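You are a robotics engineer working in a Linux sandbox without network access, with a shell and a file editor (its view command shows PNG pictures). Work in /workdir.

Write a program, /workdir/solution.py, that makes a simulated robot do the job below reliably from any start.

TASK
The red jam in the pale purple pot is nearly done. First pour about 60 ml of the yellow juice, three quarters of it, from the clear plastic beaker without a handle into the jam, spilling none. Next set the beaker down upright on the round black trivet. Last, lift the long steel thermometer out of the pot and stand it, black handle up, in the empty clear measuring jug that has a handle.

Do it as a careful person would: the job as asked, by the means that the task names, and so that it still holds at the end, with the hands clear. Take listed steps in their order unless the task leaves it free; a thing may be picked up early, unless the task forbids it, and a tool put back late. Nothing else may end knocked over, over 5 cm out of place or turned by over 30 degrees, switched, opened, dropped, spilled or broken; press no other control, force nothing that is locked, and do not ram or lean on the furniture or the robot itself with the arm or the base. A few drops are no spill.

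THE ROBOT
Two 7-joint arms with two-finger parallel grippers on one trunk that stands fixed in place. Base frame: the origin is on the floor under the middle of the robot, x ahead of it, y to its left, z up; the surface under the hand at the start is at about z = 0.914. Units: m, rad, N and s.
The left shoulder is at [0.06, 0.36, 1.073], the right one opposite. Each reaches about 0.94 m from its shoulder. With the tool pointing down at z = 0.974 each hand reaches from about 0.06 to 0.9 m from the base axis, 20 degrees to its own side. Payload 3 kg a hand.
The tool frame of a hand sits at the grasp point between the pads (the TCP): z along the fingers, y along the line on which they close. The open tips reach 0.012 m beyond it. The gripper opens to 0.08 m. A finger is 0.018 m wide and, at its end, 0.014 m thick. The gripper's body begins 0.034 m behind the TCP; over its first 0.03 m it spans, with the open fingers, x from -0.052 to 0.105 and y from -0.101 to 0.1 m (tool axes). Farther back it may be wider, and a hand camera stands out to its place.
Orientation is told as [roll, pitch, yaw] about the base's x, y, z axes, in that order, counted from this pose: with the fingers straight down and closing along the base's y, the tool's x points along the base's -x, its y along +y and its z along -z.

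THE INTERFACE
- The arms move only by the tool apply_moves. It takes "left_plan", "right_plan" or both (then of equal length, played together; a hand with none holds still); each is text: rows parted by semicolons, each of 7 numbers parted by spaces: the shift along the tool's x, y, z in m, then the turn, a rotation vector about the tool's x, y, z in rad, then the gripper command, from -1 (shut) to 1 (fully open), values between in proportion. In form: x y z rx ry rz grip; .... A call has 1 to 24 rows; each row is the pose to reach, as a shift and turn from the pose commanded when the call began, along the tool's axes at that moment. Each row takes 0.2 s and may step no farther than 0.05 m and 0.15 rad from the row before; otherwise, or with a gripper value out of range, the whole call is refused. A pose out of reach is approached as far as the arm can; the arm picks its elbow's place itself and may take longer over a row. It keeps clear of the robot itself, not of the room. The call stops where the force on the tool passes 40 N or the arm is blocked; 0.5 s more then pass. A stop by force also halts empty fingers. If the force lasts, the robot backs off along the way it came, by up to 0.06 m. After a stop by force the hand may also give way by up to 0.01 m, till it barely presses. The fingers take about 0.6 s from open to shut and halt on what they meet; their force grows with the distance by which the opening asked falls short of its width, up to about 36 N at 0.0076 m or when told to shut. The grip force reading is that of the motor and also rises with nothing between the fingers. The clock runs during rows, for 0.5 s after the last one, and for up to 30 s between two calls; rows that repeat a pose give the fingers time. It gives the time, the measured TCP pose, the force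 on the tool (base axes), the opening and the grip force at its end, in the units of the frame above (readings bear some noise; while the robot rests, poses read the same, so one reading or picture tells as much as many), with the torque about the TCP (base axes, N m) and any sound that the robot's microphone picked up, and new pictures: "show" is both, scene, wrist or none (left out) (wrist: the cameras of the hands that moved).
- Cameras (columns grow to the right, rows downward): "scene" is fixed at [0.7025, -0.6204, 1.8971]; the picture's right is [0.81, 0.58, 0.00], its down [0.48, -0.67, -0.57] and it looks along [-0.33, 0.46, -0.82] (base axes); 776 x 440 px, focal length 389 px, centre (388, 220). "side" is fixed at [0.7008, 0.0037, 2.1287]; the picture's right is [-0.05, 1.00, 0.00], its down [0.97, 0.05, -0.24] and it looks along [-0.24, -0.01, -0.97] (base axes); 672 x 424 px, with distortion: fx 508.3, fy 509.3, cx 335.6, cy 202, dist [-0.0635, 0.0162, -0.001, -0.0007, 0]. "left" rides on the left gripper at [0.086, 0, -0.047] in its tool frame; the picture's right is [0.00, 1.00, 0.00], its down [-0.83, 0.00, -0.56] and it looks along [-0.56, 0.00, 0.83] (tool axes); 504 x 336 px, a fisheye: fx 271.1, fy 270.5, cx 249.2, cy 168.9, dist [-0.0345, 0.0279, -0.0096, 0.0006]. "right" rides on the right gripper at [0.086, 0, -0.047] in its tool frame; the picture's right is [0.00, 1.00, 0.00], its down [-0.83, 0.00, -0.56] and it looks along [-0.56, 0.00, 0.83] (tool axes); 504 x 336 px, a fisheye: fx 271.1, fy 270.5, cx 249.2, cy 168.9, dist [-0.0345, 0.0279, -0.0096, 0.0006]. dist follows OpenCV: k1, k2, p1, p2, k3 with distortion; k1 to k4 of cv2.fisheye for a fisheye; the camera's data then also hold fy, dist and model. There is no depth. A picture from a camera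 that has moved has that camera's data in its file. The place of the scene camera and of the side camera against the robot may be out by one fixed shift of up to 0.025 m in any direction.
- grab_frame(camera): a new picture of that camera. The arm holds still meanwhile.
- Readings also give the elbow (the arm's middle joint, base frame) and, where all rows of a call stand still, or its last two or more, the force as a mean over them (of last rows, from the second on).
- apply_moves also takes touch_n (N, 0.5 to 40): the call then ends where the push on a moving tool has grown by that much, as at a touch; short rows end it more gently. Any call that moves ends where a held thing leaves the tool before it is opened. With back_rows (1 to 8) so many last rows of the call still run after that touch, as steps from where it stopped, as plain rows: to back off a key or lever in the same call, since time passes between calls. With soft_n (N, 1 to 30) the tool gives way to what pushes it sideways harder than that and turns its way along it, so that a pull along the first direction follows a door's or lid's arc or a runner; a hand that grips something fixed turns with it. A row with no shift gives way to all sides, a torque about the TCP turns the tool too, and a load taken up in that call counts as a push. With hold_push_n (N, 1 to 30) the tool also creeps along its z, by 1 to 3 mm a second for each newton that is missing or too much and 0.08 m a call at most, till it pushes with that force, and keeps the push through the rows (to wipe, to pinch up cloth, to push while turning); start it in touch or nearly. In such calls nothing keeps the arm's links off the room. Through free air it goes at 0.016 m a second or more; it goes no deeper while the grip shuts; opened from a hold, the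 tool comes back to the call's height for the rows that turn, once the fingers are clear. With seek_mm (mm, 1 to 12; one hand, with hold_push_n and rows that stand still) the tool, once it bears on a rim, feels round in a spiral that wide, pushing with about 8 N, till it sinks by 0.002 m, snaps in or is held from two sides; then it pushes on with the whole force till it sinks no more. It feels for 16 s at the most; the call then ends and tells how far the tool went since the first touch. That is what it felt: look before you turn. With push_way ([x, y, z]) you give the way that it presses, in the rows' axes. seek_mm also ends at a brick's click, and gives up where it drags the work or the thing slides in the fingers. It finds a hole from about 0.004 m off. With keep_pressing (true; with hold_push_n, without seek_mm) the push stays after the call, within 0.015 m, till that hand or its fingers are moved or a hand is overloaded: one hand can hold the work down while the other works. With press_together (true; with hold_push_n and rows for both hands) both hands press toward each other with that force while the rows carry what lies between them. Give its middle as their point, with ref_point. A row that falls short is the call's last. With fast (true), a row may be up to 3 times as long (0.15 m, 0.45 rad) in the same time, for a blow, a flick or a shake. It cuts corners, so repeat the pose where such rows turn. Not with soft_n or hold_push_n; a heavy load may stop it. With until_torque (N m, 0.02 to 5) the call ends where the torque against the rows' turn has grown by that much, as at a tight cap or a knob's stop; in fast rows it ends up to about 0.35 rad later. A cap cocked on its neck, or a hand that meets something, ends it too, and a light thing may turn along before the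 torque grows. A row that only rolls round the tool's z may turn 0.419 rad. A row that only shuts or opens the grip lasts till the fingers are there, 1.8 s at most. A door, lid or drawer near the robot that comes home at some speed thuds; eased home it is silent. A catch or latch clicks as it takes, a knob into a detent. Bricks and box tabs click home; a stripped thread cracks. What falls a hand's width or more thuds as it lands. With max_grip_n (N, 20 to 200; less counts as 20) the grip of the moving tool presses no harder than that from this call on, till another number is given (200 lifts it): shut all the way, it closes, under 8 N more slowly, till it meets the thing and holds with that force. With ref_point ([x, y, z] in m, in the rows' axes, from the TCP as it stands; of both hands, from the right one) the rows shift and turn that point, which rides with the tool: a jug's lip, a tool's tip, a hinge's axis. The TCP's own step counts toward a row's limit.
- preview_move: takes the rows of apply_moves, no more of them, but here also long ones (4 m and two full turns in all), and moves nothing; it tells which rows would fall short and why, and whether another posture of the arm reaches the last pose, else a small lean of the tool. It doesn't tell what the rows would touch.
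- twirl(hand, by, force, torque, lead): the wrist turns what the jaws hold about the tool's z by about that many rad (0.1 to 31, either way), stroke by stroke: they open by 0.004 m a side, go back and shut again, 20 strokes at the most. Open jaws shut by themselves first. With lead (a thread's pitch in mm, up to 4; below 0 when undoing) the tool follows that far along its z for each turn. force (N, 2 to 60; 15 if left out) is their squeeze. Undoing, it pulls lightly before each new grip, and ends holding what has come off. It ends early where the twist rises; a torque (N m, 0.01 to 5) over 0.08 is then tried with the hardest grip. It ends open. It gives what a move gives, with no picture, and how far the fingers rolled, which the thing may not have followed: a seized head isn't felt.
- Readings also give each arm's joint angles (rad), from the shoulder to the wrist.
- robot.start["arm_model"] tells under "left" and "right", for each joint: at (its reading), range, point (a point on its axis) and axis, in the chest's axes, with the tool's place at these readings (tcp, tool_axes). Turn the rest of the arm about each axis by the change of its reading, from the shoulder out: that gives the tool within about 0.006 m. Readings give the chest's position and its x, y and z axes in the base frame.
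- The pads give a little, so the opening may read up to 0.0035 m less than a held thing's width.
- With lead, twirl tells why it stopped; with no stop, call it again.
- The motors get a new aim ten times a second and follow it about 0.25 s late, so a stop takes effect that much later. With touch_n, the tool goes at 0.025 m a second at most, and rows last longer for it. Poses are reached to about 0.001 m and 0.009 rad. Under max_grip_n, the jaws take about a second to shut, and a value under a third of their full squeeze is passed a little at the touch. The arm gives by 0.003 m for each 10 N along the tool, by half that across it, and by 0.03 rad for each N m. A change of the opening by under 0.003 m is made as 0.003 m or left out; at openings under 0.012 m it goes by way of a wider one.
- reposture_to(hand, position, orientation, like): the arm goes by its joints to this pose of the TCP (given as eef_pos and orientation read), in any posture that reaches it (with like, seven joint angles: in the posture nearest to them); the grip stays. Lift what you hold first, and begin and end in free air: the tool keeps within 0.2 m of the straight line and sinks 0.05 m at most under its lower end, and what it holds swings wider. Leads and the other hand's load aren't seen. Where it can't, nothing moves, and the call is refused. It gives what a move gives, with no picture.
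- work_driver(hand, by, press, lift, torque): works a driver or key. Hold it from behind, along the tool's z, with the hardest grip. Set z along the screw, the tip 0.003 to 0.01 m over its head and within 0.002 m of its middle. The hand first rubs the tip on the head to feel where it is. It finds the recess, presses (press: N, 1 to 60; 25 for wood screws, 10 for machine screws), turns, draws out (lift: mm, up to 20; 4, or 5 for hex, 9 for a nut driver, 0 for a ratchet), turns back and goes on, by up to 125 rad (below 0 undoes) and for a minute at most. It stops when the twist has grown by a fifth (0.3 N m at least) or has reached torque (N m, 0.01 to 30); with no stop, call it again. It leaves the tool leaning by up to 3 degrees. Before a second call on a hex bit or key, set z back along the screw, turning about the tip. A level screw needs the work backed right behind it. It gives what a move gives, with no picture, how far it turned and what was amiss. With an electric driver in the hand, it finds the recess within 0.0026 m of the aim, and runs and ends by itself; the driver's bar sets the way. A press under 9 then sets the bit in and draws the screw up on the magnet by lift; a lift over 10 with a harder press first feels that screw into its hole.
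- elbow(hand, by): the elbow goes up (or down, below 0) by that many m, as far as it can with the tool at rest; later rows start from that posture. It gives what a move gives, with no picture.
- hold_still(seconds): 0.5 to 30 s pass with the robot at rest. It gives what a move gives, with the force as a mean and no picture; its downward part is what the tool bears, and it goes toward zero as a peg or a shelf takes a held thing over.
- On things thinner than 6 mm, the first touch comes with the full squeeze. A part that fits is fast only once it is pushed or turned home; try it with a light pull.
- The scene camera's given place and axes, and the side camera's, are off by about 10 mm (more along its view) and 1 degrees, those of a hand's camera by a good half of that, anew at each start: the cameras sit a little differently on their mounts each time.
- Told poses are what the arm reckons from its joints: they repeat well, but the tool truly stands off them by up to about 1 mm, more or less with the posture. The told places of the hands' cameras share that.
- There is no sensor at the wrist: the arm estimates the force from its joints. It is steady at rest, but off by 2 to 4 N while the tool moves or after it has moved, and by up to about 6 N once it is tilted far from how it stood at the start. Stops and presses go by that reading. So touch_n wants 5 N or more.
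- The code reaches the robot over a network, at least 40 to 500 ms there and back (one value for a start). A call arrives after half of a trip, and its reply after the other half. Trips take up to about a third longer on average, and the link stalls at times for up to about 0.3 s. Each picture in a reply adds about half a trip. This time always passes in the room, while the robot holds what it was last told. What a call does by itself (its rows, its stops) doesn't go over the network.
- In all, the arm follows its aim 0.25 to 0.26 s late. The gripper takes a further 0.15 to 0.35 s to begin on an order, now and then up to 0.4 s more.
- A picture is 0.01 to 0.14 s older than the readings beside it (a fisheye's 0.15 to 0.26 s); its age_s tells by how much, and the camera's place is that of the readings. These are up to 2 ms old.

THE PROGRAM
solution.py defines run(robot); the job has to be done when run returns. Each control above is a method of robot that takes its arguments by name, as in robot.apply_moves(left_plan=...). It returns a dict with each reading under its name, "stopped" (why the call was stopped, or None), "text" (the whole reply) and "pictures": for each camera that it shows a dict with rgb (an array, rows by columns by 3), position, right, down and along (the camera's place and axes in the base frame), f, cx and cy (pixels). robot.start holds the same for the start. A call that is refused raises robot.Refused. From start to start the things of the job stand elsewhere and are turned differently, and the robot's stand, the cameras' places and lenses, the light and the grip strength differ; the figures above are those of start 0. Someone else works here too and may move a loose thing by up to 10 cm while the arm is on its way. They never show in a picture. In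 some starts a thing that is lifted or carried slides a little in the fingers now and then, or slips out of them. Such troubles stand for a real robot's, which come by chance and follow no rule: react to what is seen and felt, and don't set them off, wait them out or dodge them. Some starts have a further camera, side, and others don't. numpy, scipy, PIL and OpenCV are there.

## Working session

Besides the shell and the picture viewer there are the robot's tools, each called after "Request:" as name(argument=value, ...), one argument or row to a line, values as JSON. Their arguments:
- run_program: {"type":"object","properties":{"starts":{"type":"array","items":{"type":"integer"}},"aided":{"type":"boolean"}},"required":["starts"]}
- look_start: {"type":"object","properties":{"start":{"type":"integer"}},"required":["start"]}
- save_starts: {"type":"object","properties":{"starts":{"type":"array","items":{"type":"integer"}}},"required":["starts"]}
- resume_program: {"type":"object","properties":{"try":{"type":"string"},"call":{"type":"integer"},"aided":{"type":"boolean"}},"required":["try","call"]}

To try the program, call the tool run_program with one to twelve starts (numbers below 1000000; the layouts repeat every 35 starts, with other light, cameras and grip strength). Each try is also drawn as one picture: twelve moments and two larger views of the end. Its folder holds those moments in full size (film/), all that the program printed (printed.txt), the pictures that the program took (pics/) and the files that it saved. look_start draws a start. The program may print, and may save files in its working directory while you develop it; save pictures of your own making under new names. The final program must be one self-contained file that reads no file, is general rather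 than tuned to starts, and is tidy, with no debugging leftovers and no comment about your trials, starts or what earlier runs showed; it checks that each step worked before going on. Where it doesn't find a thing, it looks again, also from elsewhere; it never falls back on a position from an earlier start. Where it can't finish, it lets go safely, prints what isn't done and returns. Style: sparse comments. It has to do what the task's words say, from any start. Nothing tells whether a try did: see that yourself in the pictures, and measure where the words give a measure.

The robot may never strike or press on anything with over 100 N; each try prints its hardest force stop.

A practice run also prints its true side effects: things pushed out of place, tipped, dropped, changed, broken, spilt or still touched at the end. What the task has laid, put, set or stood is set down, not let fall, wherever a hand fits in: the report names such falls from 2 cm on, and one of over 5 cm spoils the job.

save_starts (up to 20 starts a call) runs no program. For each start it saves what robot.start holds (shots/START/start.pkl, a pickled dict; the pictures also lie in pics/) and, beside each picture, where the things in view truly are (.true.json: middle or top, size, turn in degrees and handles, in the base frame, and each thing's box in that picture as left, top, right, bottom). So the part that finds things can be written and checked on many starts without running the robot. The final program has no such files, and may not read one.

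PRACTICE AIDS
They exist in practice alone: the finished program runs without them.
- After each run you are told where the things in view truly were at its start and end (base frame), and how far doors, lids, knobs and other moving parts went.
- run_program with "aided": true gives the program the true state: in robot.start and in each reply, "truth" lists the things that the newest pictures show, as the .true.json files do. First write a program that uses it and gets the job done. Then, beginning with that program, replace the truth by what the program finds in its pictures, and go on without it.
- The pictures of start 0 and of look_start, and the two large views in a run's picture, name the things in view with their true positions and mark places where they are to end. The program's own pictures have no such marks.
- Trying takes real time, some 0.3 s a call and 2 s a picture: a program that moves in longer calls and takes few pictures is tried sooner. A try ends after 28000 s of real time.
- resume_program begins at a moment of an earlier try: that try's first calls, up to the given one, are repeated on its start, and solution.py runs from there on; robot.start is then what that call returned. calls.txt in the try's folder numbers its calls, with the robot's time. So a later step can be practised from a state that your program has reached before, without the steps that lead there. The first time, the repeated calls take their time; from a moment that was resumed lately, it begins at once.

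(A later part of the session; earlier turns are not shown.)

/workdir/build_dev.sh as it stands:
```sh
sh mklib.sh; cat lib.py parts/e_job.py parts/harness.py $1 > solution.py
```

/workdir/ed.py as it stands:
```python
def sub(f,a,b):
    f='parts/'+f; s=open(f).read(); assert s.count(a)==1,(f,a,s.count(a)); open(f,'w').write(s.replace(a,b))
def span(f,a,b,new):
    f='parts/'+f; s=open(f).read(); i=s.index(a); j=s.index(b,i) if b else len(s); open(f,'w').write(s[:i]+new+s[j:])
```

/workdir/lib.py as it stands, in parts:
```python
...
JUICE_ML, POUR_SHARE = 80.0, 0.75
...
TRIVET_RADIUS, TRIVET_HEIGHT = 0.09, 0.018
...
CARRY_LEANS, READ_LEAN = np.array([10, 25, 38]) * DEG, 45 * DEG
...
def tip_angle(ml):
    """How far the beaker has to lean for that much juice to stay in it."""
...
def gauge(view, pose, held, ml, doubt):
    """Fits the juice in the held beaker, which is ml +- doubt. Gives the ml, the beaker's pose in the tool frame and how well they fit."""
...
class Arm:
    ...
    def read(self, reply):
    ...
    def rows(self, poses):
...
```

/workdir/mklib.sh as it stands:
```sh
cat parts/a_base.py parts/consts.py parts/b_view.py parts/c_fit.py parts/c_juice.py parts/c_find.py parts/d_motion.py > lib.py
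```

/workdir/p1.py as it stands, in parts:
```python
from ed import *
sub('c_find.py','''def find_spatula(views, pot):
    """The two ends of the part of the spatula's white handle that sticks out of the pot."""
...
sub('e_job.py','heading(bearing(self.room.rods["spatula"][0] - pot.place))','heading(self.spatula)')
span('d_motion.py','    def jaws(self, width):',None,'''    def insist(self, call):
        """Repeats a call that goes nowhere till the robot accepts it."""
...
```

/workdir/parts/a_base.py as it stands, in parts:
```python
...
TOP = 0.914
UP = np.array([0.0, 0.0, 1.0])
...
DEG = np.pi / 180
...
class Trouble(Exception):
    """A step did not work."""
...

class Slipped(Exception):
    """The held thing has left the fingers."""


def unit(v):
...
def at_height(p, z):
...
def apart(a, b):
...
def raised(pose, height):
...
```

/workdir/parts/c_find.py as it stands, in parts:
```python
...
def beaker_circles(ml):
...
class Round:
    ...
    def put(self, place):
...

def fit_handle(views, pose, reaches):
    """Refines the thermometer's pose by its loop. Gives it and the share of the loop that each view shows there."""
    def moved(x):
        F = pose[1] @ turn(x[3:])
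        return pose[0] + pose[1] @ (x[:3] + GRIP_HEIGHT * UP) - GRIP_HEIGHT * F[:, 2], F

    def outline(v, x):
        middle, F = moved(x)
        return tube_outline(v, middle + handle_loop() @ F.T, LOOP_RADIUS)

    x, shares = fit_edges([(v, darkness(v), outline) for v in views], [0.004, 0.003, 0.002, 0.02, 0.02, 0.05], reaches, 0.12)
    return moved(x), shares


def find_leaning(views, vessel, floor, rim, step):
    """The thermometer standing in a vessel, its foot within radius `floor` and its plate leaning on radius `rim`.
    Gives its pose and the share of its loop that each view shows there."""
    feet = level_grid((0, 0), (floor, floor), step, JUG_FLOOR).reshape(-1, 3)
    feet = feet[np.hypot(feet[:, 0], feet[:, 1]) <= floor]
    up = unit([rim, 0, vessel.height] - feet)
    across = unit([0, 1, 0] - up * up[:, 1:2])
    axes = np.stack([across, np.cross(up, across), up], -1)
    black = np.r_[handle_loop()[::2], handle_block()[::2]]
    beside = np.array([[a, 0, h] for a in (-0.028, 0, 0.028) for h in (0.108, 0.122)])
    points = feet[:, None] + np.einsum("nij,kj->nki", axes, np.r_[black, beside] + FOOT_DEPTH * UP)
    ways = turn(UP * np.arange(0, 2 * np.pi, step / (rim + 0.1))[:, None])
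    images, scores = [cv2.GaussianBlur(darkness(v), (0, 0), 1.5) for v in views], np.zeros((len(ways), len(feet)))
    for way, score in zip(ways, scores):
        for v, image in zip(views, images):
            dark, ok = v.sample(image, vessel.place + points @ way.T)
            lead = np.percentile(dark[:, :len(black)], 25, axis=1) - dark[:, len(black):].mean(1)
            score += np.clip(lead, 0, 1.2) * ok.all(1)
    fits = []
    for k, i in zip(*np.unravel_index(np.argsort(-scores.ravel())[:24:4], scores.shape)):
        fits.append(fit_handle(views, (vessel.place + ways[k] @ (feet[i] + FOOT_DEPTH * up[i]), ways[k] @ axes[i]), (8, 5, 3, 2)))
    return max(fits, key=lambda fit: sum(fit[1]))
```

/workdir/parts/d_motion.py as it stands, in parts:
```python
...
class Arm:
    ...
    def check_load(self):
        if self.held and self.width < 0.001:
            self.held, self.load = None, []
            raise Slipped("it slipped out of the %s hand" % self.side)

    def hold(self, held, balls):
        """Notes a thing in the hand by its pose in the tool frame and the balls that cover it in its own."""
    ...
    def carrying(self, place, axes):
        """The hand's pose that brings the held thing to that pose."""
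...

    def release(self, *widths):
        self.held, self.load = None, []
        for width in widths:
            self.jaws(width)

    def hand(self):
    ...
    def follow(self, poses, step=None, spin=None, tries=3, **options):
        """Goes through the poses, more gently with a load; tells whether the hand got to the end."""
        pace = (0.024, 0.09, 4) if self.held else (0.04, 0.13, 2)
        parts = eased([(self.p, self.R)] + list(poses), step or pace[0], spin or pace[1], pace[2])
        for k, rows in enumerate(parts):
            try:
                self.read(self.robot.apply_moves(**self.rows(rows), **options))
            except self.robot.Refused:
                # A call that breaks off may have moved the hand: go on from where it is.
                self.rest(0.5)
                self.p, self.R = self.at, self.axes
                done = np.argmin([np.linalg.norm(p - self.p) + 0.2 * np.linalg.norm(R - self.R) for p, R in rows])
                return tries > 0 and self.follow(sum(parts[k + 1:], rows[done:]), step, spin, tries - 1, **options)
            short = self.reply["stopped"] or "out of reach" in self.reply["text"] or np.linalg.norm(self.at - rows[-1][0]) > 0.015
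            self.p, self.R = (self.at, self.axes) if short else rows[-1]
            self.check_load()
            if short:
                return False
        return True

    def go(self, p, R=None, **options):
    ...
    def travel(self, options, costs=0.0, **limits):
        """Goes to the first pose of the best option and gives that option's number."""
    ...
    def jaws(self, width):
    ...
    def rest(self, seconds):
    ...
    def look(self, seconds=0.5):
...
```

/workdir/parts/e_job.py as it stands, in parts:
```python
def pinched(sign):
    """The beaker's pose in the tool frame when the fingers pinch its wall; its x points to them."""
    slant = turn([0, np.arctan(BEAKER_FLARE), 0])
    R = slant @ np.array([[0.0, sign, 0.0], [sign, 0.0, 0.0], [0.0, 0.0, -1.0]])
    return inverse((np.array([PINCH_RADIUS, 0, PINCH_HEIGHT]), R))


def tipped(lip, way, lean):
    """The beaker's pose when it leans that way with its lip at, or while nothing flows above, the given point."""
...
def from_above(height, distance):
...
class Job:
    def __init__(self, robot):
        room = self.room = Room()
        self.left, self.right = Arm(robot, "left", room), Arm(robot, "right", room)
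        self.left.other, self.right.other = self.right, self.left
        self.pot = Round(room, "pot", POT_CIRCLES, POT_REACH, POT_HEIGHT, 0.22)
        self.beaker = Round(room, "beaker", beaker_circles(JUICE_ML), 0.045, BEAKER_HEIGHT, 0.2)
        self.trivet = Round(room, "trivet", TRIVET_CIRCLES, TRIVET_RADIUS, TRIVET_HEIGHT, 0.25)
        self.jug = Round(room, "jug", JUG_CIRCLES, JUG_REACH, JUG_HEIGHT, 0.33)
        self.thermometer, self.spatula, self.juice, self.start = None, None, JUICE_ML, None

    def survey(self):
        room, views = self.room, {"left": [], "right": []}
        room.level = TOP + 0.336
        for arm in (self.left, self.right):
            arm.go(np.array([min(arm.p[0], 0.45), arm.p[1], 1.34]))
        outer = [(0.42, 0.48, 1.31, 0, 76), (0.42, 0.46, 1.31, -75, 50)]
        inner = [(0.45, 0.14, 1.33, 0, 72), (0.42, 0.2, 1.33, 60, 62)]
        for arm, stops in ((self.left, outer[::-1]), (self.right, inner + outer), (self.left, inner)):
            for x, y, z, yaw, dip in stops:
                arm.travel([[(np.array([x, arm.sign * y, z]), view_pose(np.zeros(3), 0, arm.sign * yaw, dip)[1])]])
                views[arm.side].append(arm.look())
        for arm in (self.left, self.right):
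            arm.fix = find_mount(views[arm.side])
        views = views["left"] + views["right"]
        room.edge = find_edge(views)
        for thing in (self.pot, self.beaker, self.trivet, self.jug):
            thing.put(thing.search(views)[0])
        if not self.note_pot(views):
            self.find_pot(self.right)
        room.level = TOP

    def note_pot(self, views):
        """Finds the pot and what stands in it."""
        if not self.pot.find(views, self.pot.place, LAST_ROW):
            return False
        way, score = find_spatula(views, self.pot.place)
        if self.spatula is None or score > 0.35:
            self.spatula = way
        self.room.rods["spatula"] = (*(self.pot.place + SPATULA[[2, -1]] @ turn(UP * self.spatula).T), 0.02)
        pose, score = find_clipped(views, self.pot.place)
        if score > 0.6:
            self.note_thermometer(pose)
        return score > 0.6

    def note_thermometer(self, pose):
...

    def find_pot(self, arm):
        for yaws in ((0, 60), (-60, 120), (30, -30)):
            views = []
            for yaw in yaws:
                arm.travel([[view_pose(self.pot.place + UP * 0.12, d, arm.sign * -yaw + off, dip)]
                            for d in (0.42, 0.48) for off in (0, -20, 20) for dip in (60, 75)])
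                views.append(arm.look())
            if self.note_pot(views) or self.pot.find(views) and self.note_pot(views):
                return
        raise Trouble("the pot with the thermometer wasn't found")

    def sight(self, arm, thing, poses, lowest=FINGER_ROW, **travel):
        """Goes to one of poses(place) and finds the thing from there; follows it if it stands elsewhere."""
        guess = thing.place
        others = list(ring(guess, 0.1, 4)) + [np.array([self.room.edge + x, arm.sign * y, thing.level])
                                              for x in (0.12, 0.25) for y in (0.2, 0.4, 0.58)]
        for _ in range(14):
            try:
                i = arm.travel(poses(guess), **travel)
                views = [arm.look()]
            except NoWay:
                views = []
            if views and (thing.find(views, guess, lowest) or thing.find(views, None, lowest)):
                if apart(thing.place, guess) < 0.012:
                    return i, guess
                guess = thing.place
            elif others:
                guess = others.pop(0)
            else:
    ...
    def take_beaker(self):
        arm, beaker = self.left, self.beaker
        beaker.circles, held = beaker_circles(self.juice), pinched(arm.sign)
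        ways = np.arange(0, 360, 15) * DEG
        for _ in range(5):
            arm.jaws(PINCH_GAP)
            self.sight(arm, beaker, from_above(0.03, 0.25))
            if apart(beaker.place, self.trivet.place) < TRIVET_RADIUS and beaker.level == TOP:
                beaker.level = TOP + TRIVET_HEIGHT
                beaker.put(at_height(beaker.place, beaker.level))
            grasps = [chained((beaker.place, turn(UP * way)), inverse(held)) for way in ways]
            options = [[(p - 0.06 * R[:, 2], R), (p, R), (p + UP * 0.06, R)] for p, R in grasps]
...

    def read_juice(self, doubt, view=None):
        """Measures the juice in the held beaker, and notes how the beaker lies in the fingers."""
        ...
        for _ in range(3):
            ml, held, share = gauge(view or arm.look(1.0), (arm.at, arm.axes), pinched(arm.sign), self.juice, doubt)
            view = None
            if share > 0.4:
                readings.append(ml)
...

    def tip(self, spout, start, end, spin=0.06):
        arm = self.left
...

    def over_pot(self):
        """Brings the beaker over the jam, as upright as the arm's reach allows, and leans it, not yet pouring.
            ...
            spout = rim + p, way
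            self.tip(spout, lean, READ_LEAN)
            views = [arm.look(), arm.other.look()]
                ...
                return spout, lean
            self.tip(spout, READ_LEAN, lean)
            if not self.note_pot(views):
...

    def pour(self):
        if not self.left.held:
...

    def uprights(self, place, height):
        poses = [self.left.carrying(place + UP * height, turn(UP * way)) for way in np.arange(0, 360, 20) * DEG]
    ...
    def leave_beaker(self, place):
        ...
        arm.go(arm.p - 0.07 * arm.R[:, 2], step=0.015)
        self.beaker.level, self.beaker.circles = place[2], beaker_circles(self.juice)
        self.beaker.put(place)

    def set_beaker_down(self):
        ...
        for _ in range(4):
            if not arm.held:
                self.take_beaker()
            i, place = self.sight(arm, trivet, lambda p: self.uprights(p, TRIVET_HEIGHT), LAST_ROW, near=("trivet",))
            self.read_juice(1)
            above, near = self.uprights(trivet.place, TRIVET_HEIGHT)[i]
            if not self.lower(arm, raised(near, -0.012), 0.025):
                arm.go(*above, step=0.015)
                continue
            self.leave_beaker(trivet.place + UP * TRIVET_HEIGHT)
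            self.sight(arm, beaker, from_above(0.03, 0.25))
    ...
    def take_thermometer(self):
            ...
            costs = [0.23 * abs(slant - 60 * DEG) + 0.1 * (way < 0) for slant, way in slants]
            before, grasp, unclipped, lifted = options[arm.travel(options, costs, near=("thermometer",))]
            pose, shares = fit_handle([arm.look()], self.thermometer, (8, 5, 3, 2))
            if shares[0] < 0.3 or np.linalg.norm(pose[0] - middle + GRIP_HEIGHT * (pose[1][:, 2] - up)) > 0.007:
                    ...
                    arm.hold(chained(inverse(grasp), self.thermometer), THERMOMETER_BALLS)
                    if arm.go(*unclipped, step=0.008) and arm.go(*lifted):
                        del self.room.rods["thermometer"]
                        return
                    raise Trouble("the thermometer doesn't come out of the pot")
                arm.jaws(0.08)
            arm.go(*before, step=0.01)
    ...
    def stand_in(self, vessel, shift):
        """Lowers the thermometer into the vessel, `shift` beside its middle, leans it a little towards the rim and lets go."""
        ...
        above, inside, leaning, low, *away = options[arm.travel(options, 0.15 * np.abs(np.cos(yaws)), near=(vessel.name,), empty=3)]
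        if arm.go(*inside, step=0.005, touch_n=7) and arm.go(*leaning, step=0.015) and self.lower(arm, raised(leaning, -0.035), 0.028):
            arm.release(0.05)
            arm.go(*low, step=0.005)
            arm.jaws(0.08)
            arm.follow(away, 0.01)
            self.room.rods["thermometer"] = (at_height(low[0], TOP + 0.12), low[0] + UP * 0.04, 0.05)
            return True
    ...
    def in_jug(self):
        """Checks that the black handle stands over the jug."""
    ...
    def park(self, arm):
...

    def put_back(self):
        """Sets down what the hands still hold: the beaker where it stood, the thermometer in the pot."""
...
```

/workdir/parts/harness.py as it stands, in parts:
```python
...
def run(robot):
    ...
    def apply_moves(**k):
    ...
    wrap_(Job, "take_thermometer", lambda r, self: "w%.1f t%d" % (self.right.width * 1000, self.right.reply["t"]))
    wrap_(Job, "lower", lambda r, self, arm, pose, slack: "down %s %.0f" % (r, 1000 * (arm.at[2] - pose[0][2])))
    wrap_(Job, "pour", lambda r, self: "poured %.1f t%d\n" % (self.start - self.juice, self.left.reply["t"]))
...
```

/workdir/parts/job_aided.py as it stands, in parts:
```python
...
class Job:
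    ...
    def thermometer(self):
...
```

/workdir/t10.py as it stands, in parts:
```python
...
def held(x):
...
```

```bash
cd /workdir; cat > p3.py <<'E'
from ed import *
sub('a_base.py','''class Slipped(Exception):
    """The held thing has left the fingers."""
''','''class Slipped(Trouble):
    """The held thing has left the fingers of that arm, at that place."""

    def __init__(self, arm, place):
        super().__init__("it slipped out of the %s hand" % arm.side)
        self.arm, self.place = arm, place
''')
sub('d_motion.py','''        if self.held and self.width < 0.001:
            self.held, self.load = None, []
            raise Slipped("it slipped out of the %s hand" % self.side)
''','''        if self.held and self.width < 0.001:
            place = self.at + self.axes @ self.held[0]
            self.held, self.load = None, []
            raise Slipped(self, place)
''')
sub('d_motion.py','''            self.check_load()
            if short:
                return False
''','''            if "left the tool" in str(self.reply["stopped"]):
                self.rest(1.0)
            self.check_load()
            if short:
                return False
''')
sub('d_motion.py','''    def release(self, *widths):
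        self.held, self.load = None, []
        for width in widths:
            self.jaws(width)
''','''    def release(self, width):
        self.held, self.load = None, []
        self.jaws(width)
''')
J='e_job.py'
sub(J,'''        self.thermometer, self.spatula, self.juice, self.start = None, None, JUICE_ML, None
''','''        self.thermometer, self.spatula, self.unclipped = None, None, False
        self.juice, self.start = JUICE_ML, None
''')
sub(J,'''        if score > 0.6:
            self.note_thermometer(pose)
        return score > 0.6
''','''        if score > 1:
            self.note_thermometer(pose)
        return score > 1
''')
sub(J,'''    def find_pot(self, arm):''','''    def note_beaker(self, place):
        self.beaker.level = TOP + TRIVET_HEIGHT * (apart(place, self.trivet.place) < TRIVET_RADIUS)
        self.beaker.circles = beaker_circles(self.juice)
        self.beaker.put(at_height(place, self.beaker.level))

    def find_pot(self, arm):''')
sub(J,'''        beaker.circles, held = beaker_circles(self.juice), pinched(arm.sign)
        ways = np.arange(0, 360, 15) * DEG
''','''        held, ways = pinched(arm.sign), np.arange(0, 360, 15) * DEG
''')
sub(J,'''            if apart(beaker.place, self.trivet.place) < TRIVET_RADIUS and beaker.level == TOP:
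                beaker.level = TOP + TRIVET_HEIGHT
                beaker.put(at_height(beaker.place, beaker.level))
''','''            self.note_beaker(beaker.place)
''')
sub(J,'''    def read_juice(self, doubt, view=None):''','''    def read_juice(self, doubt):''')
sub(J,'''gauge(view or arm.look(1.0), (arm.at, arm.axes), pinched(arm.sign), self.juice, doubt)
            view = None
''','''gauge(arm.look(1.0), (arm.at, arm.axes), pinched(arm.sign), self.juice, doubt)
''')
span(J,'    def tip(self','    def over_pot','''    def tip(self, spout, lean, spin=0.06):
        arm = self.left
        leans = np.linspace(np.arccos((arm.R @ arm.held[1])[2, 2]), lean, 7)[1:]
        if not arm.follow([arm.carrying(*tipped(*spout, a)) for a in leans], spin=spin):
            raise Trouble("the beaker couldn't be tipped")

''')
sub(J,'self.tip(spout, lean, READ_LEAN)','self.tip(spout, READ_LEAN)')
sub(J,'self.tip(spout, READ_LEAN, lean)','self.tip(spout, lean)')
span(J,'    def pour(self','    def uprights','''    def measure_out(self, spout):
        """Tips the beaker to the lean at which a quarter of the juice stays, reads the rest and corrects it."""
        self.read_juice(20)
        self.start = self.start or self.juice
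        keep, bias, spare = self.start * (1 - POUR_SHARE), 0.0, 0.5
        for _ in range(5):
            if self.juice < keep + 5:
                break
            last = tip_angle(keep + spare) + bias
            self.tip(spout, tip_angle(self.juice) + bias - 7 * DEG)
            self.tip(spout, last, 0.015)
            self.juice = keep + spare
            self.left.rest(2.5)
            self.tip(spout, 52 * DEG)
            self.read_juice(20)
            bias, spare = np.clip(last - tip_angle(self.juice), -5 * DEG, 5 * DEG), 2
        if abs(self.juice - keep) > 10:
            print("The amount isn't right: %.0f ml were poured." % (self.start - self.juice))

    def pour(self):
        if not self.left.held:
            self.take_beaker()
        spout, lean = self.over_pot()
        try:
            self.measure_out(spout)
        finally:
            if self.left.held:
                self.tip(spout, lean)

    def lower(self, arm, pose, over, under):
        """Lowers the held thing till it bears on something; tells whether it did so within that much of the pose."""
        arm.go(*raised(pose, over), step=0.01, touch_n=8)
        for push in (5, 7):
            if arm.go(*raised(pose, -under), step=0.002, touch_n=push):
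                return False
            if arm.at[2] - pose[0][2] < 0.005:
                break
        return arm.at[2] - pose[0][2] < over

''')
sub(J,'''        self.beaker.level, self.beaker.circles = place[2], beaker_circles(self.juice)
        self.beaker.put(place)
''','''        self.note_beaker(place)
''')
sub(J,'''            i, place = self.sight(''','''            i = self.sight(''')
sub(J,'return i, guess','return i')
sub(J,'raised(near, -0.012), 0.025)','raised(near, -0.012), 0.025, 0.02)')
sub(J,'self.leave_beaker(trivet.place + UP * TRIVET_HEIGHT)','self.leave_beaker(trivet.place)')
sub(J,'''        if not self.note_pot(views):
            self.find_pot(arm)
            return False
        pose, shares = fit_handle(views, self.thermometer, (8, 5, 3, 2))
        self.note_thermometer(pose)
''','''        if not self.note_pot(views) and not self.unclipped:
            self.find_pot(arm)
            return False
        fits = [fit_handle(views, self.thermometer)]
        if self.unclipped:
            fits += [fit_handle(views, raised(self.thermometer, h)) for h in (0.012, 0.024, 0.036)]
            fits.append(find_leaning(views, self.pot, 0.11, 0.125, 0.008))
        pose, shares = max(fits, key=lambda fit: sum(fit[1]))
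        self.note_thermometer(pose)
''')
sub(J,'fit_handle([arm.look()], self.thermometer, (8, 5, 3, 2))','fit_handle([arm.look()], self.thermometer)')
sub('c_find.py','def fit_handle(views, pose, reaches):','def fit_handle(views, pose):')
sub('c_find.py','[0.004, 0.003, 0.002, 0.02, 0.02, 0.05], reaches, 0.12)','[0.004, 0.003, 0.002, 0.02, 0.02, 0.05], (8, 5, 3, 2), 0.12)')
sub('c_find.py','ways[k] @ axes[i]), (8, 5, 3, 2)))','ways[k] @ axes[i])))')
sub('c_find.py','''    across = unit([0, 1, 0] - up * up[:, 1:2])''','''    across = unit(up * up[:, 1:2] - [0, 1, 0])''')
sub(J,'''                    if arm.go(*unclipped, step=0.008) and arm.go(*lifted):
                        del self.room.rods["thermometer"]
                        return
                    raise Trouble("the thermometer doesn't come out of the pot")
''','''                    self.unclipped = True
                    if arm.go(*drawn, step=0.008) and arm.go(*lifted):
                        del self.room.rods["thermometer"]
                        return
                    arm.follow([drawn, grasp] if arm.p[2] > drawn[0][2] else [grasp], 0.004, touch_n=10)
                    arm.release(0.08)
''')
sub(J,'before, grasp, unclipped, lifted','before, grasp, drawn, lifted')
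sub(J,'self.lower(arm, raised(leaning, -0.035), 0.028):','self.lower(arm, raised(leaning, -0.035), 0.03, 0.045):')
sub(J,'''            arm.release(0.05)
            arm.go(*low, step=0.005)
''','''            arm.release(0.05)
            if arm.p[2] > low[0][2]:
                arm.go(*low, step=0.005)
''')
sub(J,'self.room.rods["thermometer"] = (at_height(low[0]','self.room.rods["standing"] = (at_height(low[0]')
sub(J,'''        if not arm.held:
            self.sight(arm, jug, from_above(0.07, 0.3))
''','''        if not arm.held:
            if self.unclipped and self.in_jug():
                return self.park(arm)
            self.sight(arm, jug, from_above(0.07, 0.3))
''')
span(J,'    def put_back',None,'''    def attempt(self, step):
        """Does the step, beginning it anew if it goes wrong."""
        for _ in range(2):
            try:
                return step()
            except Slipped as slip:
                slip.arm.go(slip.arm.p + UP * 0.05, step=0.015)
                if slip.arm is self.left:
                    self.note_beaker(slip.place)
            except Trouble as trouble:
                print("Trying again: %s." % trouble)
        return step()

    def put_back(self):
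        """Sets down what the hands still hold: the beaker where it stood or on the trivet, the thermometer in the pot."""
        arm, places = self.left, [self.beaker.place, self.trivet.place + UP * TRIVET_HEIGHT]
        if arm.held:
            options = [option for place in places for option in self.uprights(place, 0)]
            i = arm.travel(options, near=("trivet",))
            self.lower(arm, raised(options[i][1], -0.012), 0.04, 0.02)
            self.leave_beaker(places[2 * i // len(options)])
            self.park(arm)
        if self.right.held and self.stand_in(self.pot, 0.075):
            self.park(self.right)


def run(robot):
    job = Job(robot)
    steps = [("finding the things", job.survey), ("pouring the juice", job.pour),
             ("setting the beaker on the trivet", job.set_beaker_down), ("standing the thermometer in the jug", job.stand_thermometer)]
    for k, (_, step) in enumerate(steps):
        try:
            job.attempt(step)
        except Trouble as trouble:
            print("Not done: %s (%s)." % (", ".join(name for name, _ in steps[k:]), trouble))
            try:
                job.attempt(job.put_back)
            except Trouble as trouble:
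                print("What the hand holds couldn't be set down (%s)." % trouble)
            return
''')
sub('harness.py','lambda r, self, arm, pose, slack:','lambda r, self, arm, pose, *a:')
E
python3 p3.py; sh build_dev.sh; sed -n '/def take_thermometer/,/def hanging/p' parts/e_job.py
```

```text
    def take_thermometer(self):
        arm = self.right
        slants = [(slant * DEG, way) for slant in (50, 60, 70, 80) for way in (1, -1)]
        for _ in range(5):
            arm.jaws(0.08)
            if not self.inspect_thermometer():
                continue
            middle, F = self.thermometer
            _, out, up = F.T
            options = []
            for slant, way in slants:
                x, z = up * np.sin(slant) + way * out * np.cos(slant), way * out * np.sin(slant) - up * np.cos(slant)
                p, R = middle + GRIP_HEIGHT * up - 0.002 * z, np.stack([x, np.cross(z, x), z], 1)
                options.append([(p - 0.06 * z, R), (p, R), (p + 0.055 * up, R),
                                (at_height(p - 0.09 * out, TOP + 0.431), turn(np.cross(up, UP)) @ R)])
            costs = [0.23 * abs(slant - 60 * DEG) + 0.1 * (way < 0) for slant, way in slants]
            before, grasp, drawn, lifted = options[arm.travel(options, costs, near=("thermometer",))]
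            pose, shares = fit_handle([arm.look()], self.thermometer)
            if shares[0] < 0.3 or np.linalg.norm(pose[0] - middle + GRIP_HEIGHT * (pose[1][:, 2] - up)) > 0.007:
                continue
            if arm.go(*grasp, step=0.005, touch_n=7):
                arm.jaws(0)
                if 0.03 < arm.width < 0.046:
                    arm.hold(chained(inverse(grasp), self.thermometer), THERMOMETER_BALLS)
                    self.unclipped = True
                    if arm.go(*drawn, step=0.008) and arm.go(*lifted):
                        del self.room.rods["thermometer"]
                        return
                    arm.follow([drawn, grasp] if arm.p[2] > drawn[0][2] else [grasp], 0.004, touch_n=10)
                    arm.release(0.08)
                arm.jaws(0.08)
            arm.go(*before, step=0.01)
        raise Trouble("the thermometer couldn't be grasped")

    def hanging(self, foot, yaw, lean):
```

```bash
cd /workdir; cat > p4.py <<'E'
from ed import *
J='e_job.py'
span(J,'''                    if arm.go(*drawn, step=0.008) and''','''                arm.jaws(0.08)
            arm.go(*before''','''                    if arm.go(*drawn, step=0.008):
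                        out_of_pot = arm.go(*lifted)
                        del self.room.rods["thermometer"]
                        if not out_of_pot:
                            raise Trouble("the thermometer doesn't come out of the pot")
                        return
                    arm.go(*grasp, step=0.004, touch_n=10)
''')
sub(J,'''                arm.jaws(0.08)
            arm.go(*before''','''                arm.release(0.08)
            arm.go(*before''')
E
python3 p4.py
cat > parts/hook_slip.py <<'E'

def HOOK(G, J, T):
    import traceback
    mode = {502: "beaker", 396: "rim", 431: "pot", 508: "moved", 447: "pot", 390: "moved", 511: "giveup"}.get(round(T["jam pot"]["centre"][0] * 1000))
    print("MODE", mode)
    stack = lambda: [x.name for x in traceback.extract_stack()]
    if mode in ("rim", "pot"):
        Job.pour = lambda self: None
        Job.set_beaker_down = lambda self: self.park(self.left)
    go = Arm.go
    def g(self, p, R=None, **k):
        if self.held and not J.get("dropped") and (mode == "beaker" and "take_beaker" in stack() or mode == "rim" and "take_thermometer" in stack()):
            J["dropped"] = 1
            go(self, self.p + unit(p - self.p) * (.008 if mode == "beaker" else .025), R, **k)
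            held = self.held; self.release(.044 if mode == "beaker" else .08)
            go(self, self.p - .05 * self.R[:, 2]); self.jaws(0); self.held = held; self.rest(.5)
        return go(self, p, R, **k)
    Arm.go = g
    if mode == "pot":
        take = Job.take_thermometer
        def t(self):
            take(self)
            if not J.get("dropped"):
                J["dropped"] = 1; held = self.right.held
                print("INPOT", self.stand_in(self.pot, .06)); self.thermometer = (T["jam thermometer"]["centre"], self.thermometer[1]) and self.thermometer
                del self.room.rods["standing"]; self.note_thermometer(self.thermometer)
                self.right.look(); print(T["jam thermometer"])
                self.right.jaws(0); self.right.held = held; self.right.rest(.5)
        Job.take_thermometer = t
    if mode == "moved":
        survey = Job.survey
        def s(self):
            survey(self)
            for thing, d in ((self.beaker, [.05, .08, 0]), (self.trivet, [-.03, -.095, 0]), (self.jug, [.06, .08, 0])):
                thing.put(thing.place + d)
        Job.survey = s
    if mode == "giveup":
        def fail(self, *a): raise Trouble("test")
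        Job.measure_out = fail
E
sh build_dev.sh parts/hook_slip.py
```

```text
(no output)
```

Request:
run_program(
  starts=[166,167,168,169,171,172],
  aided=true,
)

```text
start 166: the program ran to its end; ended at 243 s after 147 calls; force stops 0; side effects: none; picture: runs/027_start166/film.png
truly, at the start (base frame, m): measuring beaker middle [0.611, 0.251, 0.965], turned -175.0 degrees; jam pot middle [0.502, -0.121, 0.975], turned 8.0 degrees; trivet top [0.439, 0.254, 0.932], turned -179.0 degrees; jam thermometer middle [0.527, 0.015, 1.08], turned -11.0 degrees; measuring jug top [0.416, -0.605, 0.918], turned 129.0 degrees; thermometer clip middle [0.531, 0.016, 1.024], turned to -7.7 degrees (shut -19.0, open 25.0); dotted spatula middle [0.405, -0.167, 1.015], turned 116.0 degrees; jar lid middle [0.745, 0.18, 0.994], turned -80.0 degrees
truly, at the end (base frame, m): measuring beaker middle [0.439, 0.255, 0.983], turned 21.0 degrees; jam pot middle [0.502, -0.121, 0.975], turned 8.0 degrees; trivet top [0.439, 0.254, 0.932], turned -179.0 degrees; jam thermometer middle [0.417, -0.564, 1.081], turned -179.0 degrees; measuring jug top [0.416, -0.605, 0.918], turned 129.0 degrees; thermometer clip middle [0.413, -0.578, 1.028], turned to -19.0 degrees (shut -19.0, open 25.0); dotted spatula middle [0.405, -0.167, 1.015], turned 117.0 degrees; measuring jug middle [0.407, -0.594, 0.986], turned 129.0 degrees
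truly, parts that move: thermometer clip turns from -19 (shut) to 25 (open) degrees: -7.7 at the start, -19 to -7.7 on the way, -19 at the end; dial turns from 0 (shut) to 355 (open) degrees: 0 at the start, 0 to 0 on the way, 0 at the end; kitchen scale tare button slides from 0 (shut) to 2 (open) mm: -0 at the start, -0 to -0 on the way, -0 at the end
MODE beaker
p0.55(1); b0.29(1); t0.68(1); j0.28(1); p0.56(2); clip 74 2.3; b0.40(1); b0.28(1); b0.19(3); EXC take_beaker Slipped it slipped out of the left hand; EXC pour Slipped it slipped out of the left hand; b0.37(2); b0.26(3); b0.19(4); w4.5 t81
; p0.25(1); in10; ml 80.5 0.82 z0 s0; ml 19.3 0.80 z0 s0; poured 61.1 t130
; t0.46(2); ml 19.4 0.65 z-1 s1; down True 1; b0.46(2); t0.64(1); j0.68(2); p0.32(2); clip 78 2.5; loop [0.9 0.9]; loop [0.6]; w38.2 t198; j0.47(2); down True -1; leaning [0.7] 9/9 (10); end t 243

start 167: the program ran to its end; ended at 171 s after 114 calls; force stops 0; side effects: none; picture: runs/027_start167/film.png
truly, at the start (base frame, m): measuring beaker middle [0.581, 0.265, 0.965], turned 108.0 degrees; jam pot middle [0.396, -0.02, 0.975], turned -172.0 degrees; trivet top [0.367, 0.58, 0.932], turned -147.0 degrees; jam thermometer middle [0.371, -0.156, 1.08], turned 169.0 degrees; measuring jug top [0.374, -0.539, 0.918], turned -2.0 degrees; skimmer middle [0.942, -0.18, 1.257], turned -175.0 degrees; slotted spoon middle [0.942, -0.28, 1.267], turned 173.0 degrees; thermometer clip middle [0.367, -0.157, 1.024], turned to -7.7 degrees (shut -19.0, open 25.0); strawberry middle [0.64, -0.286, 0.927], turned 46.0 degrees; strawberry middle [0.56, -0.27, 0.929], turned -90.0 degrees; strawberry middle [0.6, -0.32, 0.93], turned -23.0 degrees; turner middle [0.94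, -0.38, 1.266], turned 180.0 degrees; dotted spatula middle [0.493, 0.026, 1.015], turned -64.0 degrees; strawberry middle [0.65, -0.355, 0.93], turned 178.0 degrees; steel mixing bowl middle [0.84, -0.28, 0.976], turned -90.0 degrees; strawberry middle [0.55, -0.365, 0.929], turned 111.0 degrees
truly, at the end (base frame, m): measuring beaker middle [0.581, 0.265, 0.965], turned 108.0 degrees; jam pot middle [0.396, -0.02, 0.975], turned -172.0 degrees; trivet top [0.367, 0.58, 0.932], turned -147.0 degrees; jam thermometer middle [0.377, -0.498, 1.082], turned 179.0 degrees; measuring jug top [0.374, -0.539, 0.918], turned -2.0 degrees; trivet middle [0.367, 0.58, 0.923], turned -147.0 degrees; measuring jug middle [0.388, -0.539, 0.986], turned -2.0 degrees
truly, parts that move: thermometer clip turns from -19 (shut) to 25 (open) degrees: -7.7 at the start, -14.2 to -7.7 on the way, -14.2 at the end; dial turns from 0 (shut) to 355 (open) degrees: 0 at the start, 0 to 0 on the way, 0 at the end; kitchen scale tare button slides from 0 (shut) to 2 (open) mm: -0 at the start, -0 to -0 on the way, -0 at the end
MODE rim
p0.48(1); b0.32(1); t0.62(2); j0.32(1); p0.53(1); clip -99 3.0; j0.58(0); p0.43(0); clip -101 2.9; loop [0.7 0.8]; loop [0.7]; EXC take_thermometer Slipped it slipped out of the right hand; leaning [0.2] 29/5 (341); leaning [0.2] 10/5 (359); leaning [0.2] 21/5 (346); leaning [0.2] 18/5 (425); j0.60(1); p0.46(0); clip -102 1.9; loop [0.2 0.2]; loop [0.3 0.2]; loop [0.9 0.9]; loop [0.7 0.6]; leaning [0.4 0.1] 35/5 (128); loop [0.6]; w38.9 t135; SLID [-2  1  2]; j0.41(1); down True 0; leaning [0.7] 9/8 (6); end t 171

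start 168: the program ran to its end; ended at 264 s after 199 calls; force stops 0; side effects: spatula was pushed out of place; picture: runs/027_start168/film.png
truly, at the start (base frame, m): measuring beaker middle [0.385, 0.27, 0.965], turned 134.0 degrees; jam pot middle [0.431, -0.096, 0.975], turned 12.0 degrees; trivet top [0.358, 0.491, 0.932], turned -121.0 degrees; jam thermometer middle [0.446, 0.042, 1.08], turned -7.0 degrees; measuring jug top [0.359, -0.473, 0.918], turned -12.0 degrees; thermometer clip middle [0.45, 0.042, 1.024], turned to -7.7 degrees (shut -19.0, open 25.0); dotted spatula middle [0.337, -0.148, 1.015], turned 120.0 degrees; strawberry middle [0.56, -0.32, 0.929], turned -90.0 degrees; jar lid middle [0.695, 0.18, 0.994], turned -80.0 degrees; skimmer middle [0.942, -0.23, 1.257], turned -175.0 degrees; dial middle [0.705, 0.065, 0.962], turned to 0.0 degrees (shut 0.0, open 355.0); strawberry middle [0.64, -0.336, 0.927], turned 46.0 degrees; strawberry middle [0.6, -0.37, 0.93], turned -23.0 degrees
truly, at the end (base frame, m): measuring beaker middle [0.385, 0.27, 0.965], turned 134.0 degrees; jam pot middle [0.431, -0.096, 0.975], turned 12.0 degrees; trivet top [0.358, 0.491, 0.932], turned -121.0 degrees; jam thermometer middle [0.44, -0.132, 1.008], turned -9.0 degrees; measuring jug top [0.359, -0.473, 0.918], turned -12.0 degrees; thermometer clip middle [0.453, -0.081, 0.991], turned to -19.0 degrees (shut -19.0, open 25.0); trivet middle [0.358, 0.491, 0.923], turned -121.0 degrees; dotted spatula middle [0.406, -0.103, 0.968], turned 177.0 degrees
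truly, parts that move: thermometer clip turns from -19 (shut) to 25 (open) degrees: -7.7 at the start, -19 to -7.6 on the way, -19 at the end; dial turns from 0 (shut) to 355 (open) degrees: 0 at the start, 0 to 0 on the way, 0 at the end; cooktop light key slides from 0 (shut) to 2 (open) mm: -0 at the start, -0 to -0 on the way, -0 at the end; microwave start key slides from 0 (shut) to 2 (open) mm: -0 at the start, -0 to -0 on the way, -0 at the end
MODE pot
p0.52(1); b0.43(3); t0.70(2); j0.45(1); p0.52(0); clip 82 3.1; j0.66(2); p0.32(1); clip 82 2.6; loop [0.8 0.6]; loop [0.8]; w38.6 t81; down True 3; INPOT True
{'name': 'jam thermometer', 'centre': [0.437, -0.161, 1.014], 'size': [0.07, 0.024, 0.327], 'yaw': -5.0, 'tilt': 61, 'foot_top_z': [0.923, 1.106]}
leaning [0.] 30/66 (344); leaning [0.1] 27/66 (343); leaning [0.1] 17/66 (317); leaning [0.1] 11/66 (382); j0.63(2); p0.34(3); clip 171 0.2; loop [0.1 0.1]; loop [0.1 0.1]; loop [0.1 0.1]; loop [0. 0.]; leaning [0.1 0. ] 48/66 (159); p0.34(2); clip 17 0.3; loop [0.  0.2]; loop [0.1 0.2]; loop [0.  0.1]; loop [0.  0.1]; leaning [0.  0.1] 42/66 (167); p0.34(1); clip 17 0.4; loop [0.  0.2]; loop [0.1 0.2]; loop [0.1 0.2]; loop [0.  0.1]; leaning [0.1 0.1] 35/66 (165); p0.33(2); clip 16 0.3; loop [0.1 0.3]; loop [0.  0.2]; loop [0.1 0.1]; loop [0.1 0.1]; leaning [0.1 0.1] 23/66 (171); p0.33(1); clip 17 0.3; loop [0.1 0.1]; loop [0.  0.3]; loop [0.  0.1]; loop [0.1 0.1]; leaning [0.1 0.1] 31/66 (176); EXC take_thermometer Trouble the thermometer couldn't be grasped; Trying again: the thermometer couldn't be grasped.
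leaning [0.] 30/66 (344); leaning [0.2] 5/66 (400); leaning [0.1] 5/66 (401); leaning [0.2] 19/66 (386); j0.64(2); p0.37(2); clip 22 0.4; loop [0.1 0.2]; loop [0.1 0.2]; loop [0.1 0.1]; loop [0.1 0.1]; leaning [0.1 0.1] 23/66 (175); p0.33(1); clip 16 0.2; loop [0.1 0.1]; loop [0.  0.2]; loop [0.  0.2]; loop [0.1 0.1]; leaning [0.1 0. ] 20/66 (176); p0.33(1); clip 17 0.2; loop [0.1 0.1]; loop [0.  0.2]; loop [0.  0.2]; loop [0.1 0.1]; leaning [0.1 0.1] 32/66 (176); p0.33(1); clip 17 0.3; loop [0.1 0.2]; loop [0.  0.2]; loop [0.  0.1]; loop [0.1 0. ]; leaning [0.1 0.1] 29/66 (178); p0.32(1); clip 17 0.2; loop [0.1 0.1]; loop [0.  0.3]; loop [0.  0.1]; loop [0.1 0.1]; leaning [0.1 0.1] 26/66 (178); EXC take_thermometer Trouble the thermometer couldn't be grasped; Not done: standing the thermometer in the jug (the thermometer couldn't be grasped).
end t 263

start 169: the program ran to its end; ended at 208 s after 140 calls; force stops 0; side effects: none; picture: runs/027_start169/film.png
truly, at the start (base frame, m): measuring beaker middle [0.554, 0.273, 0.965], turned -14.0 degrees; jam pot middle [0.508, -0.039, 0.975], turned -21.0 degrees; trivet top [0.44, 0.465, 0.932], turned -62.0 degrees; jam thermometer middle [0.596, 0.068, 1.08], turned -40.0 degrees; measuring jug top [0.479, -0.519, 0.918], turned -122.0 degrees; thermometer clip middle [0.599, 0.067, 1.024], turned to -7.7 degrees (shut -19.0, open 25.0); strawberry middle [0.66, -0.27, 0.929], turned -90.0 degrees; strawberry middle [0.65, -0.365, 0.929], turned 111.0 degrees; strawberry middle [0.7, -0.32, 0.93], turned -23.0 degrees; dotted spatula middle [0.401, -0.032, 1.015], turned 87.0 degrees; strawberry middle [0.74, -0.286, 0.927], turned 46.0 degrees; strawberry middle [0.75, -0.355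, 0.93], turned 178.0 degrees; bruised strawberry middle [0.709, -0.407, 0.927], turned -113.0 degrees; measuring jug middle [0.471, -0.532, 0.986], turned -122.0 degrees
truly, at the end (base frame, m): measuring beaker middle [0.44, 0.467, 0.983], turned -89.0 degrees; jam pot middle [0.508, -0.039, 0.975], turned -21.0 degrees; trivet top [0.44, 0.465, 0.932], turned -62.0 degrees; jam thermometer middle [0.477, -0.476, 1.065], turned -167.0 degrees; measuring jug top [0.479, -0.519, 0.918], turned -122.0 degrees; thermometer clip middle [0.479, -0.509, 1.02], turned to -19.0 degrees (shut -19.0, open 25.0); measuring jug middle [0.471, -0.532, 0.986], turned -122.0 degrees; trivet middle [0.44, 0.465, 0.923], turned -62.0 degrees
truly, parts that move: thermometer clip turns from -19 (shut) to 25 (open) degrees: -7.7 at the start, -19 to -7.7 on the way, -19 at the end; dial turns from 0 (shut) to 355 (open) degrees: 0 at the start, 0 to 0 on the way, 0 at the end; drawer cabinet top drawer slides from 0 (shut) to 400 (open) mm: 0 at the start, 0 to 0 on the way, 0 at the end; front right burner knob turns from 0 (shut) to 165 (open) degrees: 0 at the start, 0 to 0 on the way, 0 at the end; kitchen scale tare button slides from 0 (shut) to 2 (open) mm: -0 at the start, -0 to -0 on the way, -0 at the end
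MODE moved
p0.55(1); b0.34(1); t0.72(1); j0.34(1); p0.59(1); clip 46 2.2; b0.37(1); b0.41(1); b0.35(2); b0.22(2); w3.8 t57
; p0.26(3); in10; ml 80.6 0.82 z1 s-1; ml 21.7 0.82 z0 s0; poured 58.9 t96
; t0.68(2); t0.54(2); ml 21.6 0.58 z1 s-4; down True -0; b0.46(1); t0.73(1); j0.42(2); j0.71(1); p0.36(3); clip 50 2.5; loop [0.8 0.8]; loop [0.6]; w37.4 t162; SLID [19  1  3]; j0.42(2); down True -22; leaning [0.2] 29/31 (15); leaning [0.7] 30/31 (9); end t 208

start 171: the program ran to its end; ended at 99 s after 69 calls; force stops 0; side effects: none; picture: runs/027_start171/film.png
truly, at the start (base frame, m): measuring beaker middle [0.332, 0.2, 0.965], turned -10.0 degrees; jam pot middle [0.39, -0.064, 0.975], turned 91.0 degrees; trivet top [0.409, 0.525, 0.932], turned 54.0 degrees; jam thermometer middle [0.258, -0.022, 1.08], turned 71.0 degrees; measuring jug top [0.407, -0.599, 0.918], turned -165.0 degrees; dotted spatula middle [0.423, -0.166, 1.015], turned -162.0 degrees; strawberry middle [0.61, -0.32, 0.929], turned -90.0 degrees; strawberry middle [0.69, -0.336, 0.927], turned 46.0 degrees; strawberry middle [0.65, -0.37, 0.93], turned -23.0 degrees; skimmer middle [0.992, -0.23, 1.257], turned -175.0 degrees; jar lid middle [0.745, 0.18, 0.994], turned -80.0 degrees; strawberry middle [0.6, -0.415, 0.929], turned 111.0 degrees; strawberry middle [0.7, -0.405, 0.93], turned 178.0 degrees; slotted spoon middle [0.992, -0.33, 1.267], turned 173.0 degrees; dial middle [0.755, 0.065, 0.962], turned to 0.0 degrees (shut 0.0, open 355.0); sugar bowl middle [0.865, -0.11, 0.952], turned -90.0 degrees
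truly, at the end (base frame, m): measuring beaker middle [0.376, 0.407, 0.974], turned 0.0 degrees; jam pot middle [0.39, -0.064, 0.975], turned 91.0 degrees; trivet top [0.409, 0.525, 0.932], turned 54.0 degrees; jam thermometer middle [0.258, -0.022, 1.08], turned 71.0 degrees; measuring jug top [0.407, -0.599, 0.918], turned -165.0 degrees; thermometer clip middle [0.258, -0.018, 1.024], turned to -7.7 degrees (shut -19.0, open 25.0); dotted spatula middle [0.423, -0.166, 1.015], turned -161.0 degrees; trivet middle [0.409, 0.525, 0.923], turned 54.0 degrees
truly, parts that move: dial turns from 0 (shut) to 355 (open) degrees: 0 at the start, 0 to 0 on the way, 0 at the end; thermometer clip turns from -19 (shut) to 25 (open) degrees: -7.7 at the start, -7.7 to -7.7 on the way, -7.7 at the end; front right burner knob turns from 0 (shut) to 165 (open) degrees: 0 at the start, 0 to 0 on the way, 0 at the end
MODE moved
p0.54(1); b0.41(1); t0.70(1); j0.30(1); p0.54(1); clip 166 0.6; p0.65(1); clip 158 1.5; b0.28(3); b0.42(1); b0.38(3); b0.26(3); w4.4 t76
; EXC choose NoWay the left arm has no free way; EXC over_pot NoWay the left arm has no free way; EXC pour NoWay the left arm has no free way; Trying again: the left arm has no free way.
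EXC choose NoWay the left arm has no free way; EXC over_pot NoWay the left arm has no free way; EXC pour NoWay the left arm has no free way; Trying again: the left arm has no free way.
EXC choose NoWay the left arm has no free way; EXC over_pot NoWay the left arm has no free way; EXC pour NoWay the left arm has no free way; Not done: pouring the juice, setting the beaker on the trivet, standing the thermometer in the jug (the left arm has no free way).
down True -0; end t 99

start 172: the program ran to its end; ended at 152 s after 83 calls; force stops 0; side effects: none; picture: runs/027_start172/film.png
truly, at the start (base frame, m): measuring beaker middle [0.566, 0.18, 0.965], turned 0.0 degrees; jam pot middle [0.511, -0.084, 0.975], turned -9.0 degrees; trivet top [0.431, 0.506, 0.932], turned -94.0 degrees; jam thermometer middle [0.575, 0.039, 1.08], turned -28.0 degrees; measuring jug top [0.445, -0.4, 0.918], turned -180.0 degrees; dotted spatula middle [0.405, -0.099, 1.015], turned 99.0 degrees; thermometer clip middle [0.579, 0.038, 1.024], turned to -7.7 degrees (shut -19.0, open 25.0); measuring jug middle [0.43, -0.4, 0.986], turned -180.0 degrees
truly, at the end (base frame, m): measuring beaker middle [0.432, 0.506, 0.983], turned -101.0 degrees; jam pot middle [0.511, -0.084, 0.975], turned -9.0 degrees; trivet top [0.431, 0.506, 0.932], turned -94.0 degrees; jam thermometer middle [0.575, 0.039, 1.08], turned -28.0 degrees; measuring jug top [0.445, -0.4, 0.918], turned -180.0 degrees; measuring jug middle [0.43, -0.4, 0.986], turned -180.0 degrees; trivet middle [0.431, 0.506, 0.923], turned -94.0 degrees; strawberry middle [0.65, -0.415, 0.929], turned 111.0 degrees
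truly, parts that move: thermometer clip turns from -19 (shut) to 25 (open) degrees: -7.7 at the start, -7.7 to -7.7 on the way, -7.7 at the end; dial turns from 0 (shut) to 355 (open) degrees: 0 at the start, 0 to 0 on the way, 0 at the end; front right burner knob turns from 0 (shut) to 165 (open) degrees: 0 at the start, 0 to 0 on the way, 0 at the end; back right burner knob turns from 0 (shut) to 165 (open) degrees: 0 at the start, 0 to 0 on the way, 0 at the end
MODE giveup
p0.59(1); b0.33(2); t0.69(2); j0.37(1); p0.62(1); clip 59 2.6; b0.42(1); b0.42(0); b0.29(3); w4.1 t66
; p0.25(0); in10; EXC pour Trouble test; Trying again: test.
p0.25(0); in10; EXC pour Trouble test; Trying again: test.
p0.24(0); in10; EXC pour Trouble test; Not done: pouring the juice, setting the beaker on the trivet, standing the thermometer in the jug (test).
down True -0; end t 151
```

```bash
cd /workdir
cat > parts/hook_creep.py <<'E'

def HOOK(G, J, T):
    Job.pour = lambda self: None
    Job.set_beaker_down = lambda self: self.park(self.left)
    jaws = Arm.jaws
    def j(self, w):
        if w == 0:
            self.grip = -1.0
            self.read(self.robot.apply_moves(**self.rows([(self.p, self.R)]), max_grip_n=20)); J["grasp"] = (self.p, self.R); J["F"] = J["job"].thermometer[1]
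            print("closed", self.width, self.reply["right_finger_force"])
        else: jaws(self, w)
    Arm.jaws = j
    def st(self):
        arm = self.right
        self.take_thermometer()
        def show(tag):
            arm.look(); t = T["jam thermometer"]
            print("\n", tag, round(arm.reply["t"]), arm.width, arm.reply["right_finger_force"], np.round(1000 * arm.held[1].T @ (arm.axes.T @ (t["centre"] - arm.at) - arm.held[0])) if arm.held else t, np.round(arm.reply["right_wrist_force"]), end="")
        show("20N"); arm.rest(10); show("20N"); arm.rest(10); show("20N")
        arm.read(arm.robot.apply_moves(**arm.rows([(arm.p, arm.R)]), max_grip_n=200))
        show("full"); arm.rest(10); show("full")
        p, R = J["grasp"]; up = J["F"][:, 2]
        arm.go(p + .07 * up, R); print(arm.go(p, R, step=.003, touch_n=15), np.round(arm.at - p, 4)); show("clip")
        arm.release(.08); arm.go(arm.p - .06 * arm.R[:, 2], step=.01); show("left")
    Job.stand_thermometer = st
E
sh build_dev.sh parts/hook_creep.py; cat tf.py
```

```text
import sys,time,solution as S,traceback,os
from fake import Fake
import why
if os.environ.get("WHY"): why.hook()
for n in map(int,sys.argv[1:]):
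    t=time.time(); r=Fake(n,S); print('== start',n)
    try: S.run(r)
    except Exception: traceback.print_exc()
    print('time',round(time.time()-t,1),round(r.t))
```

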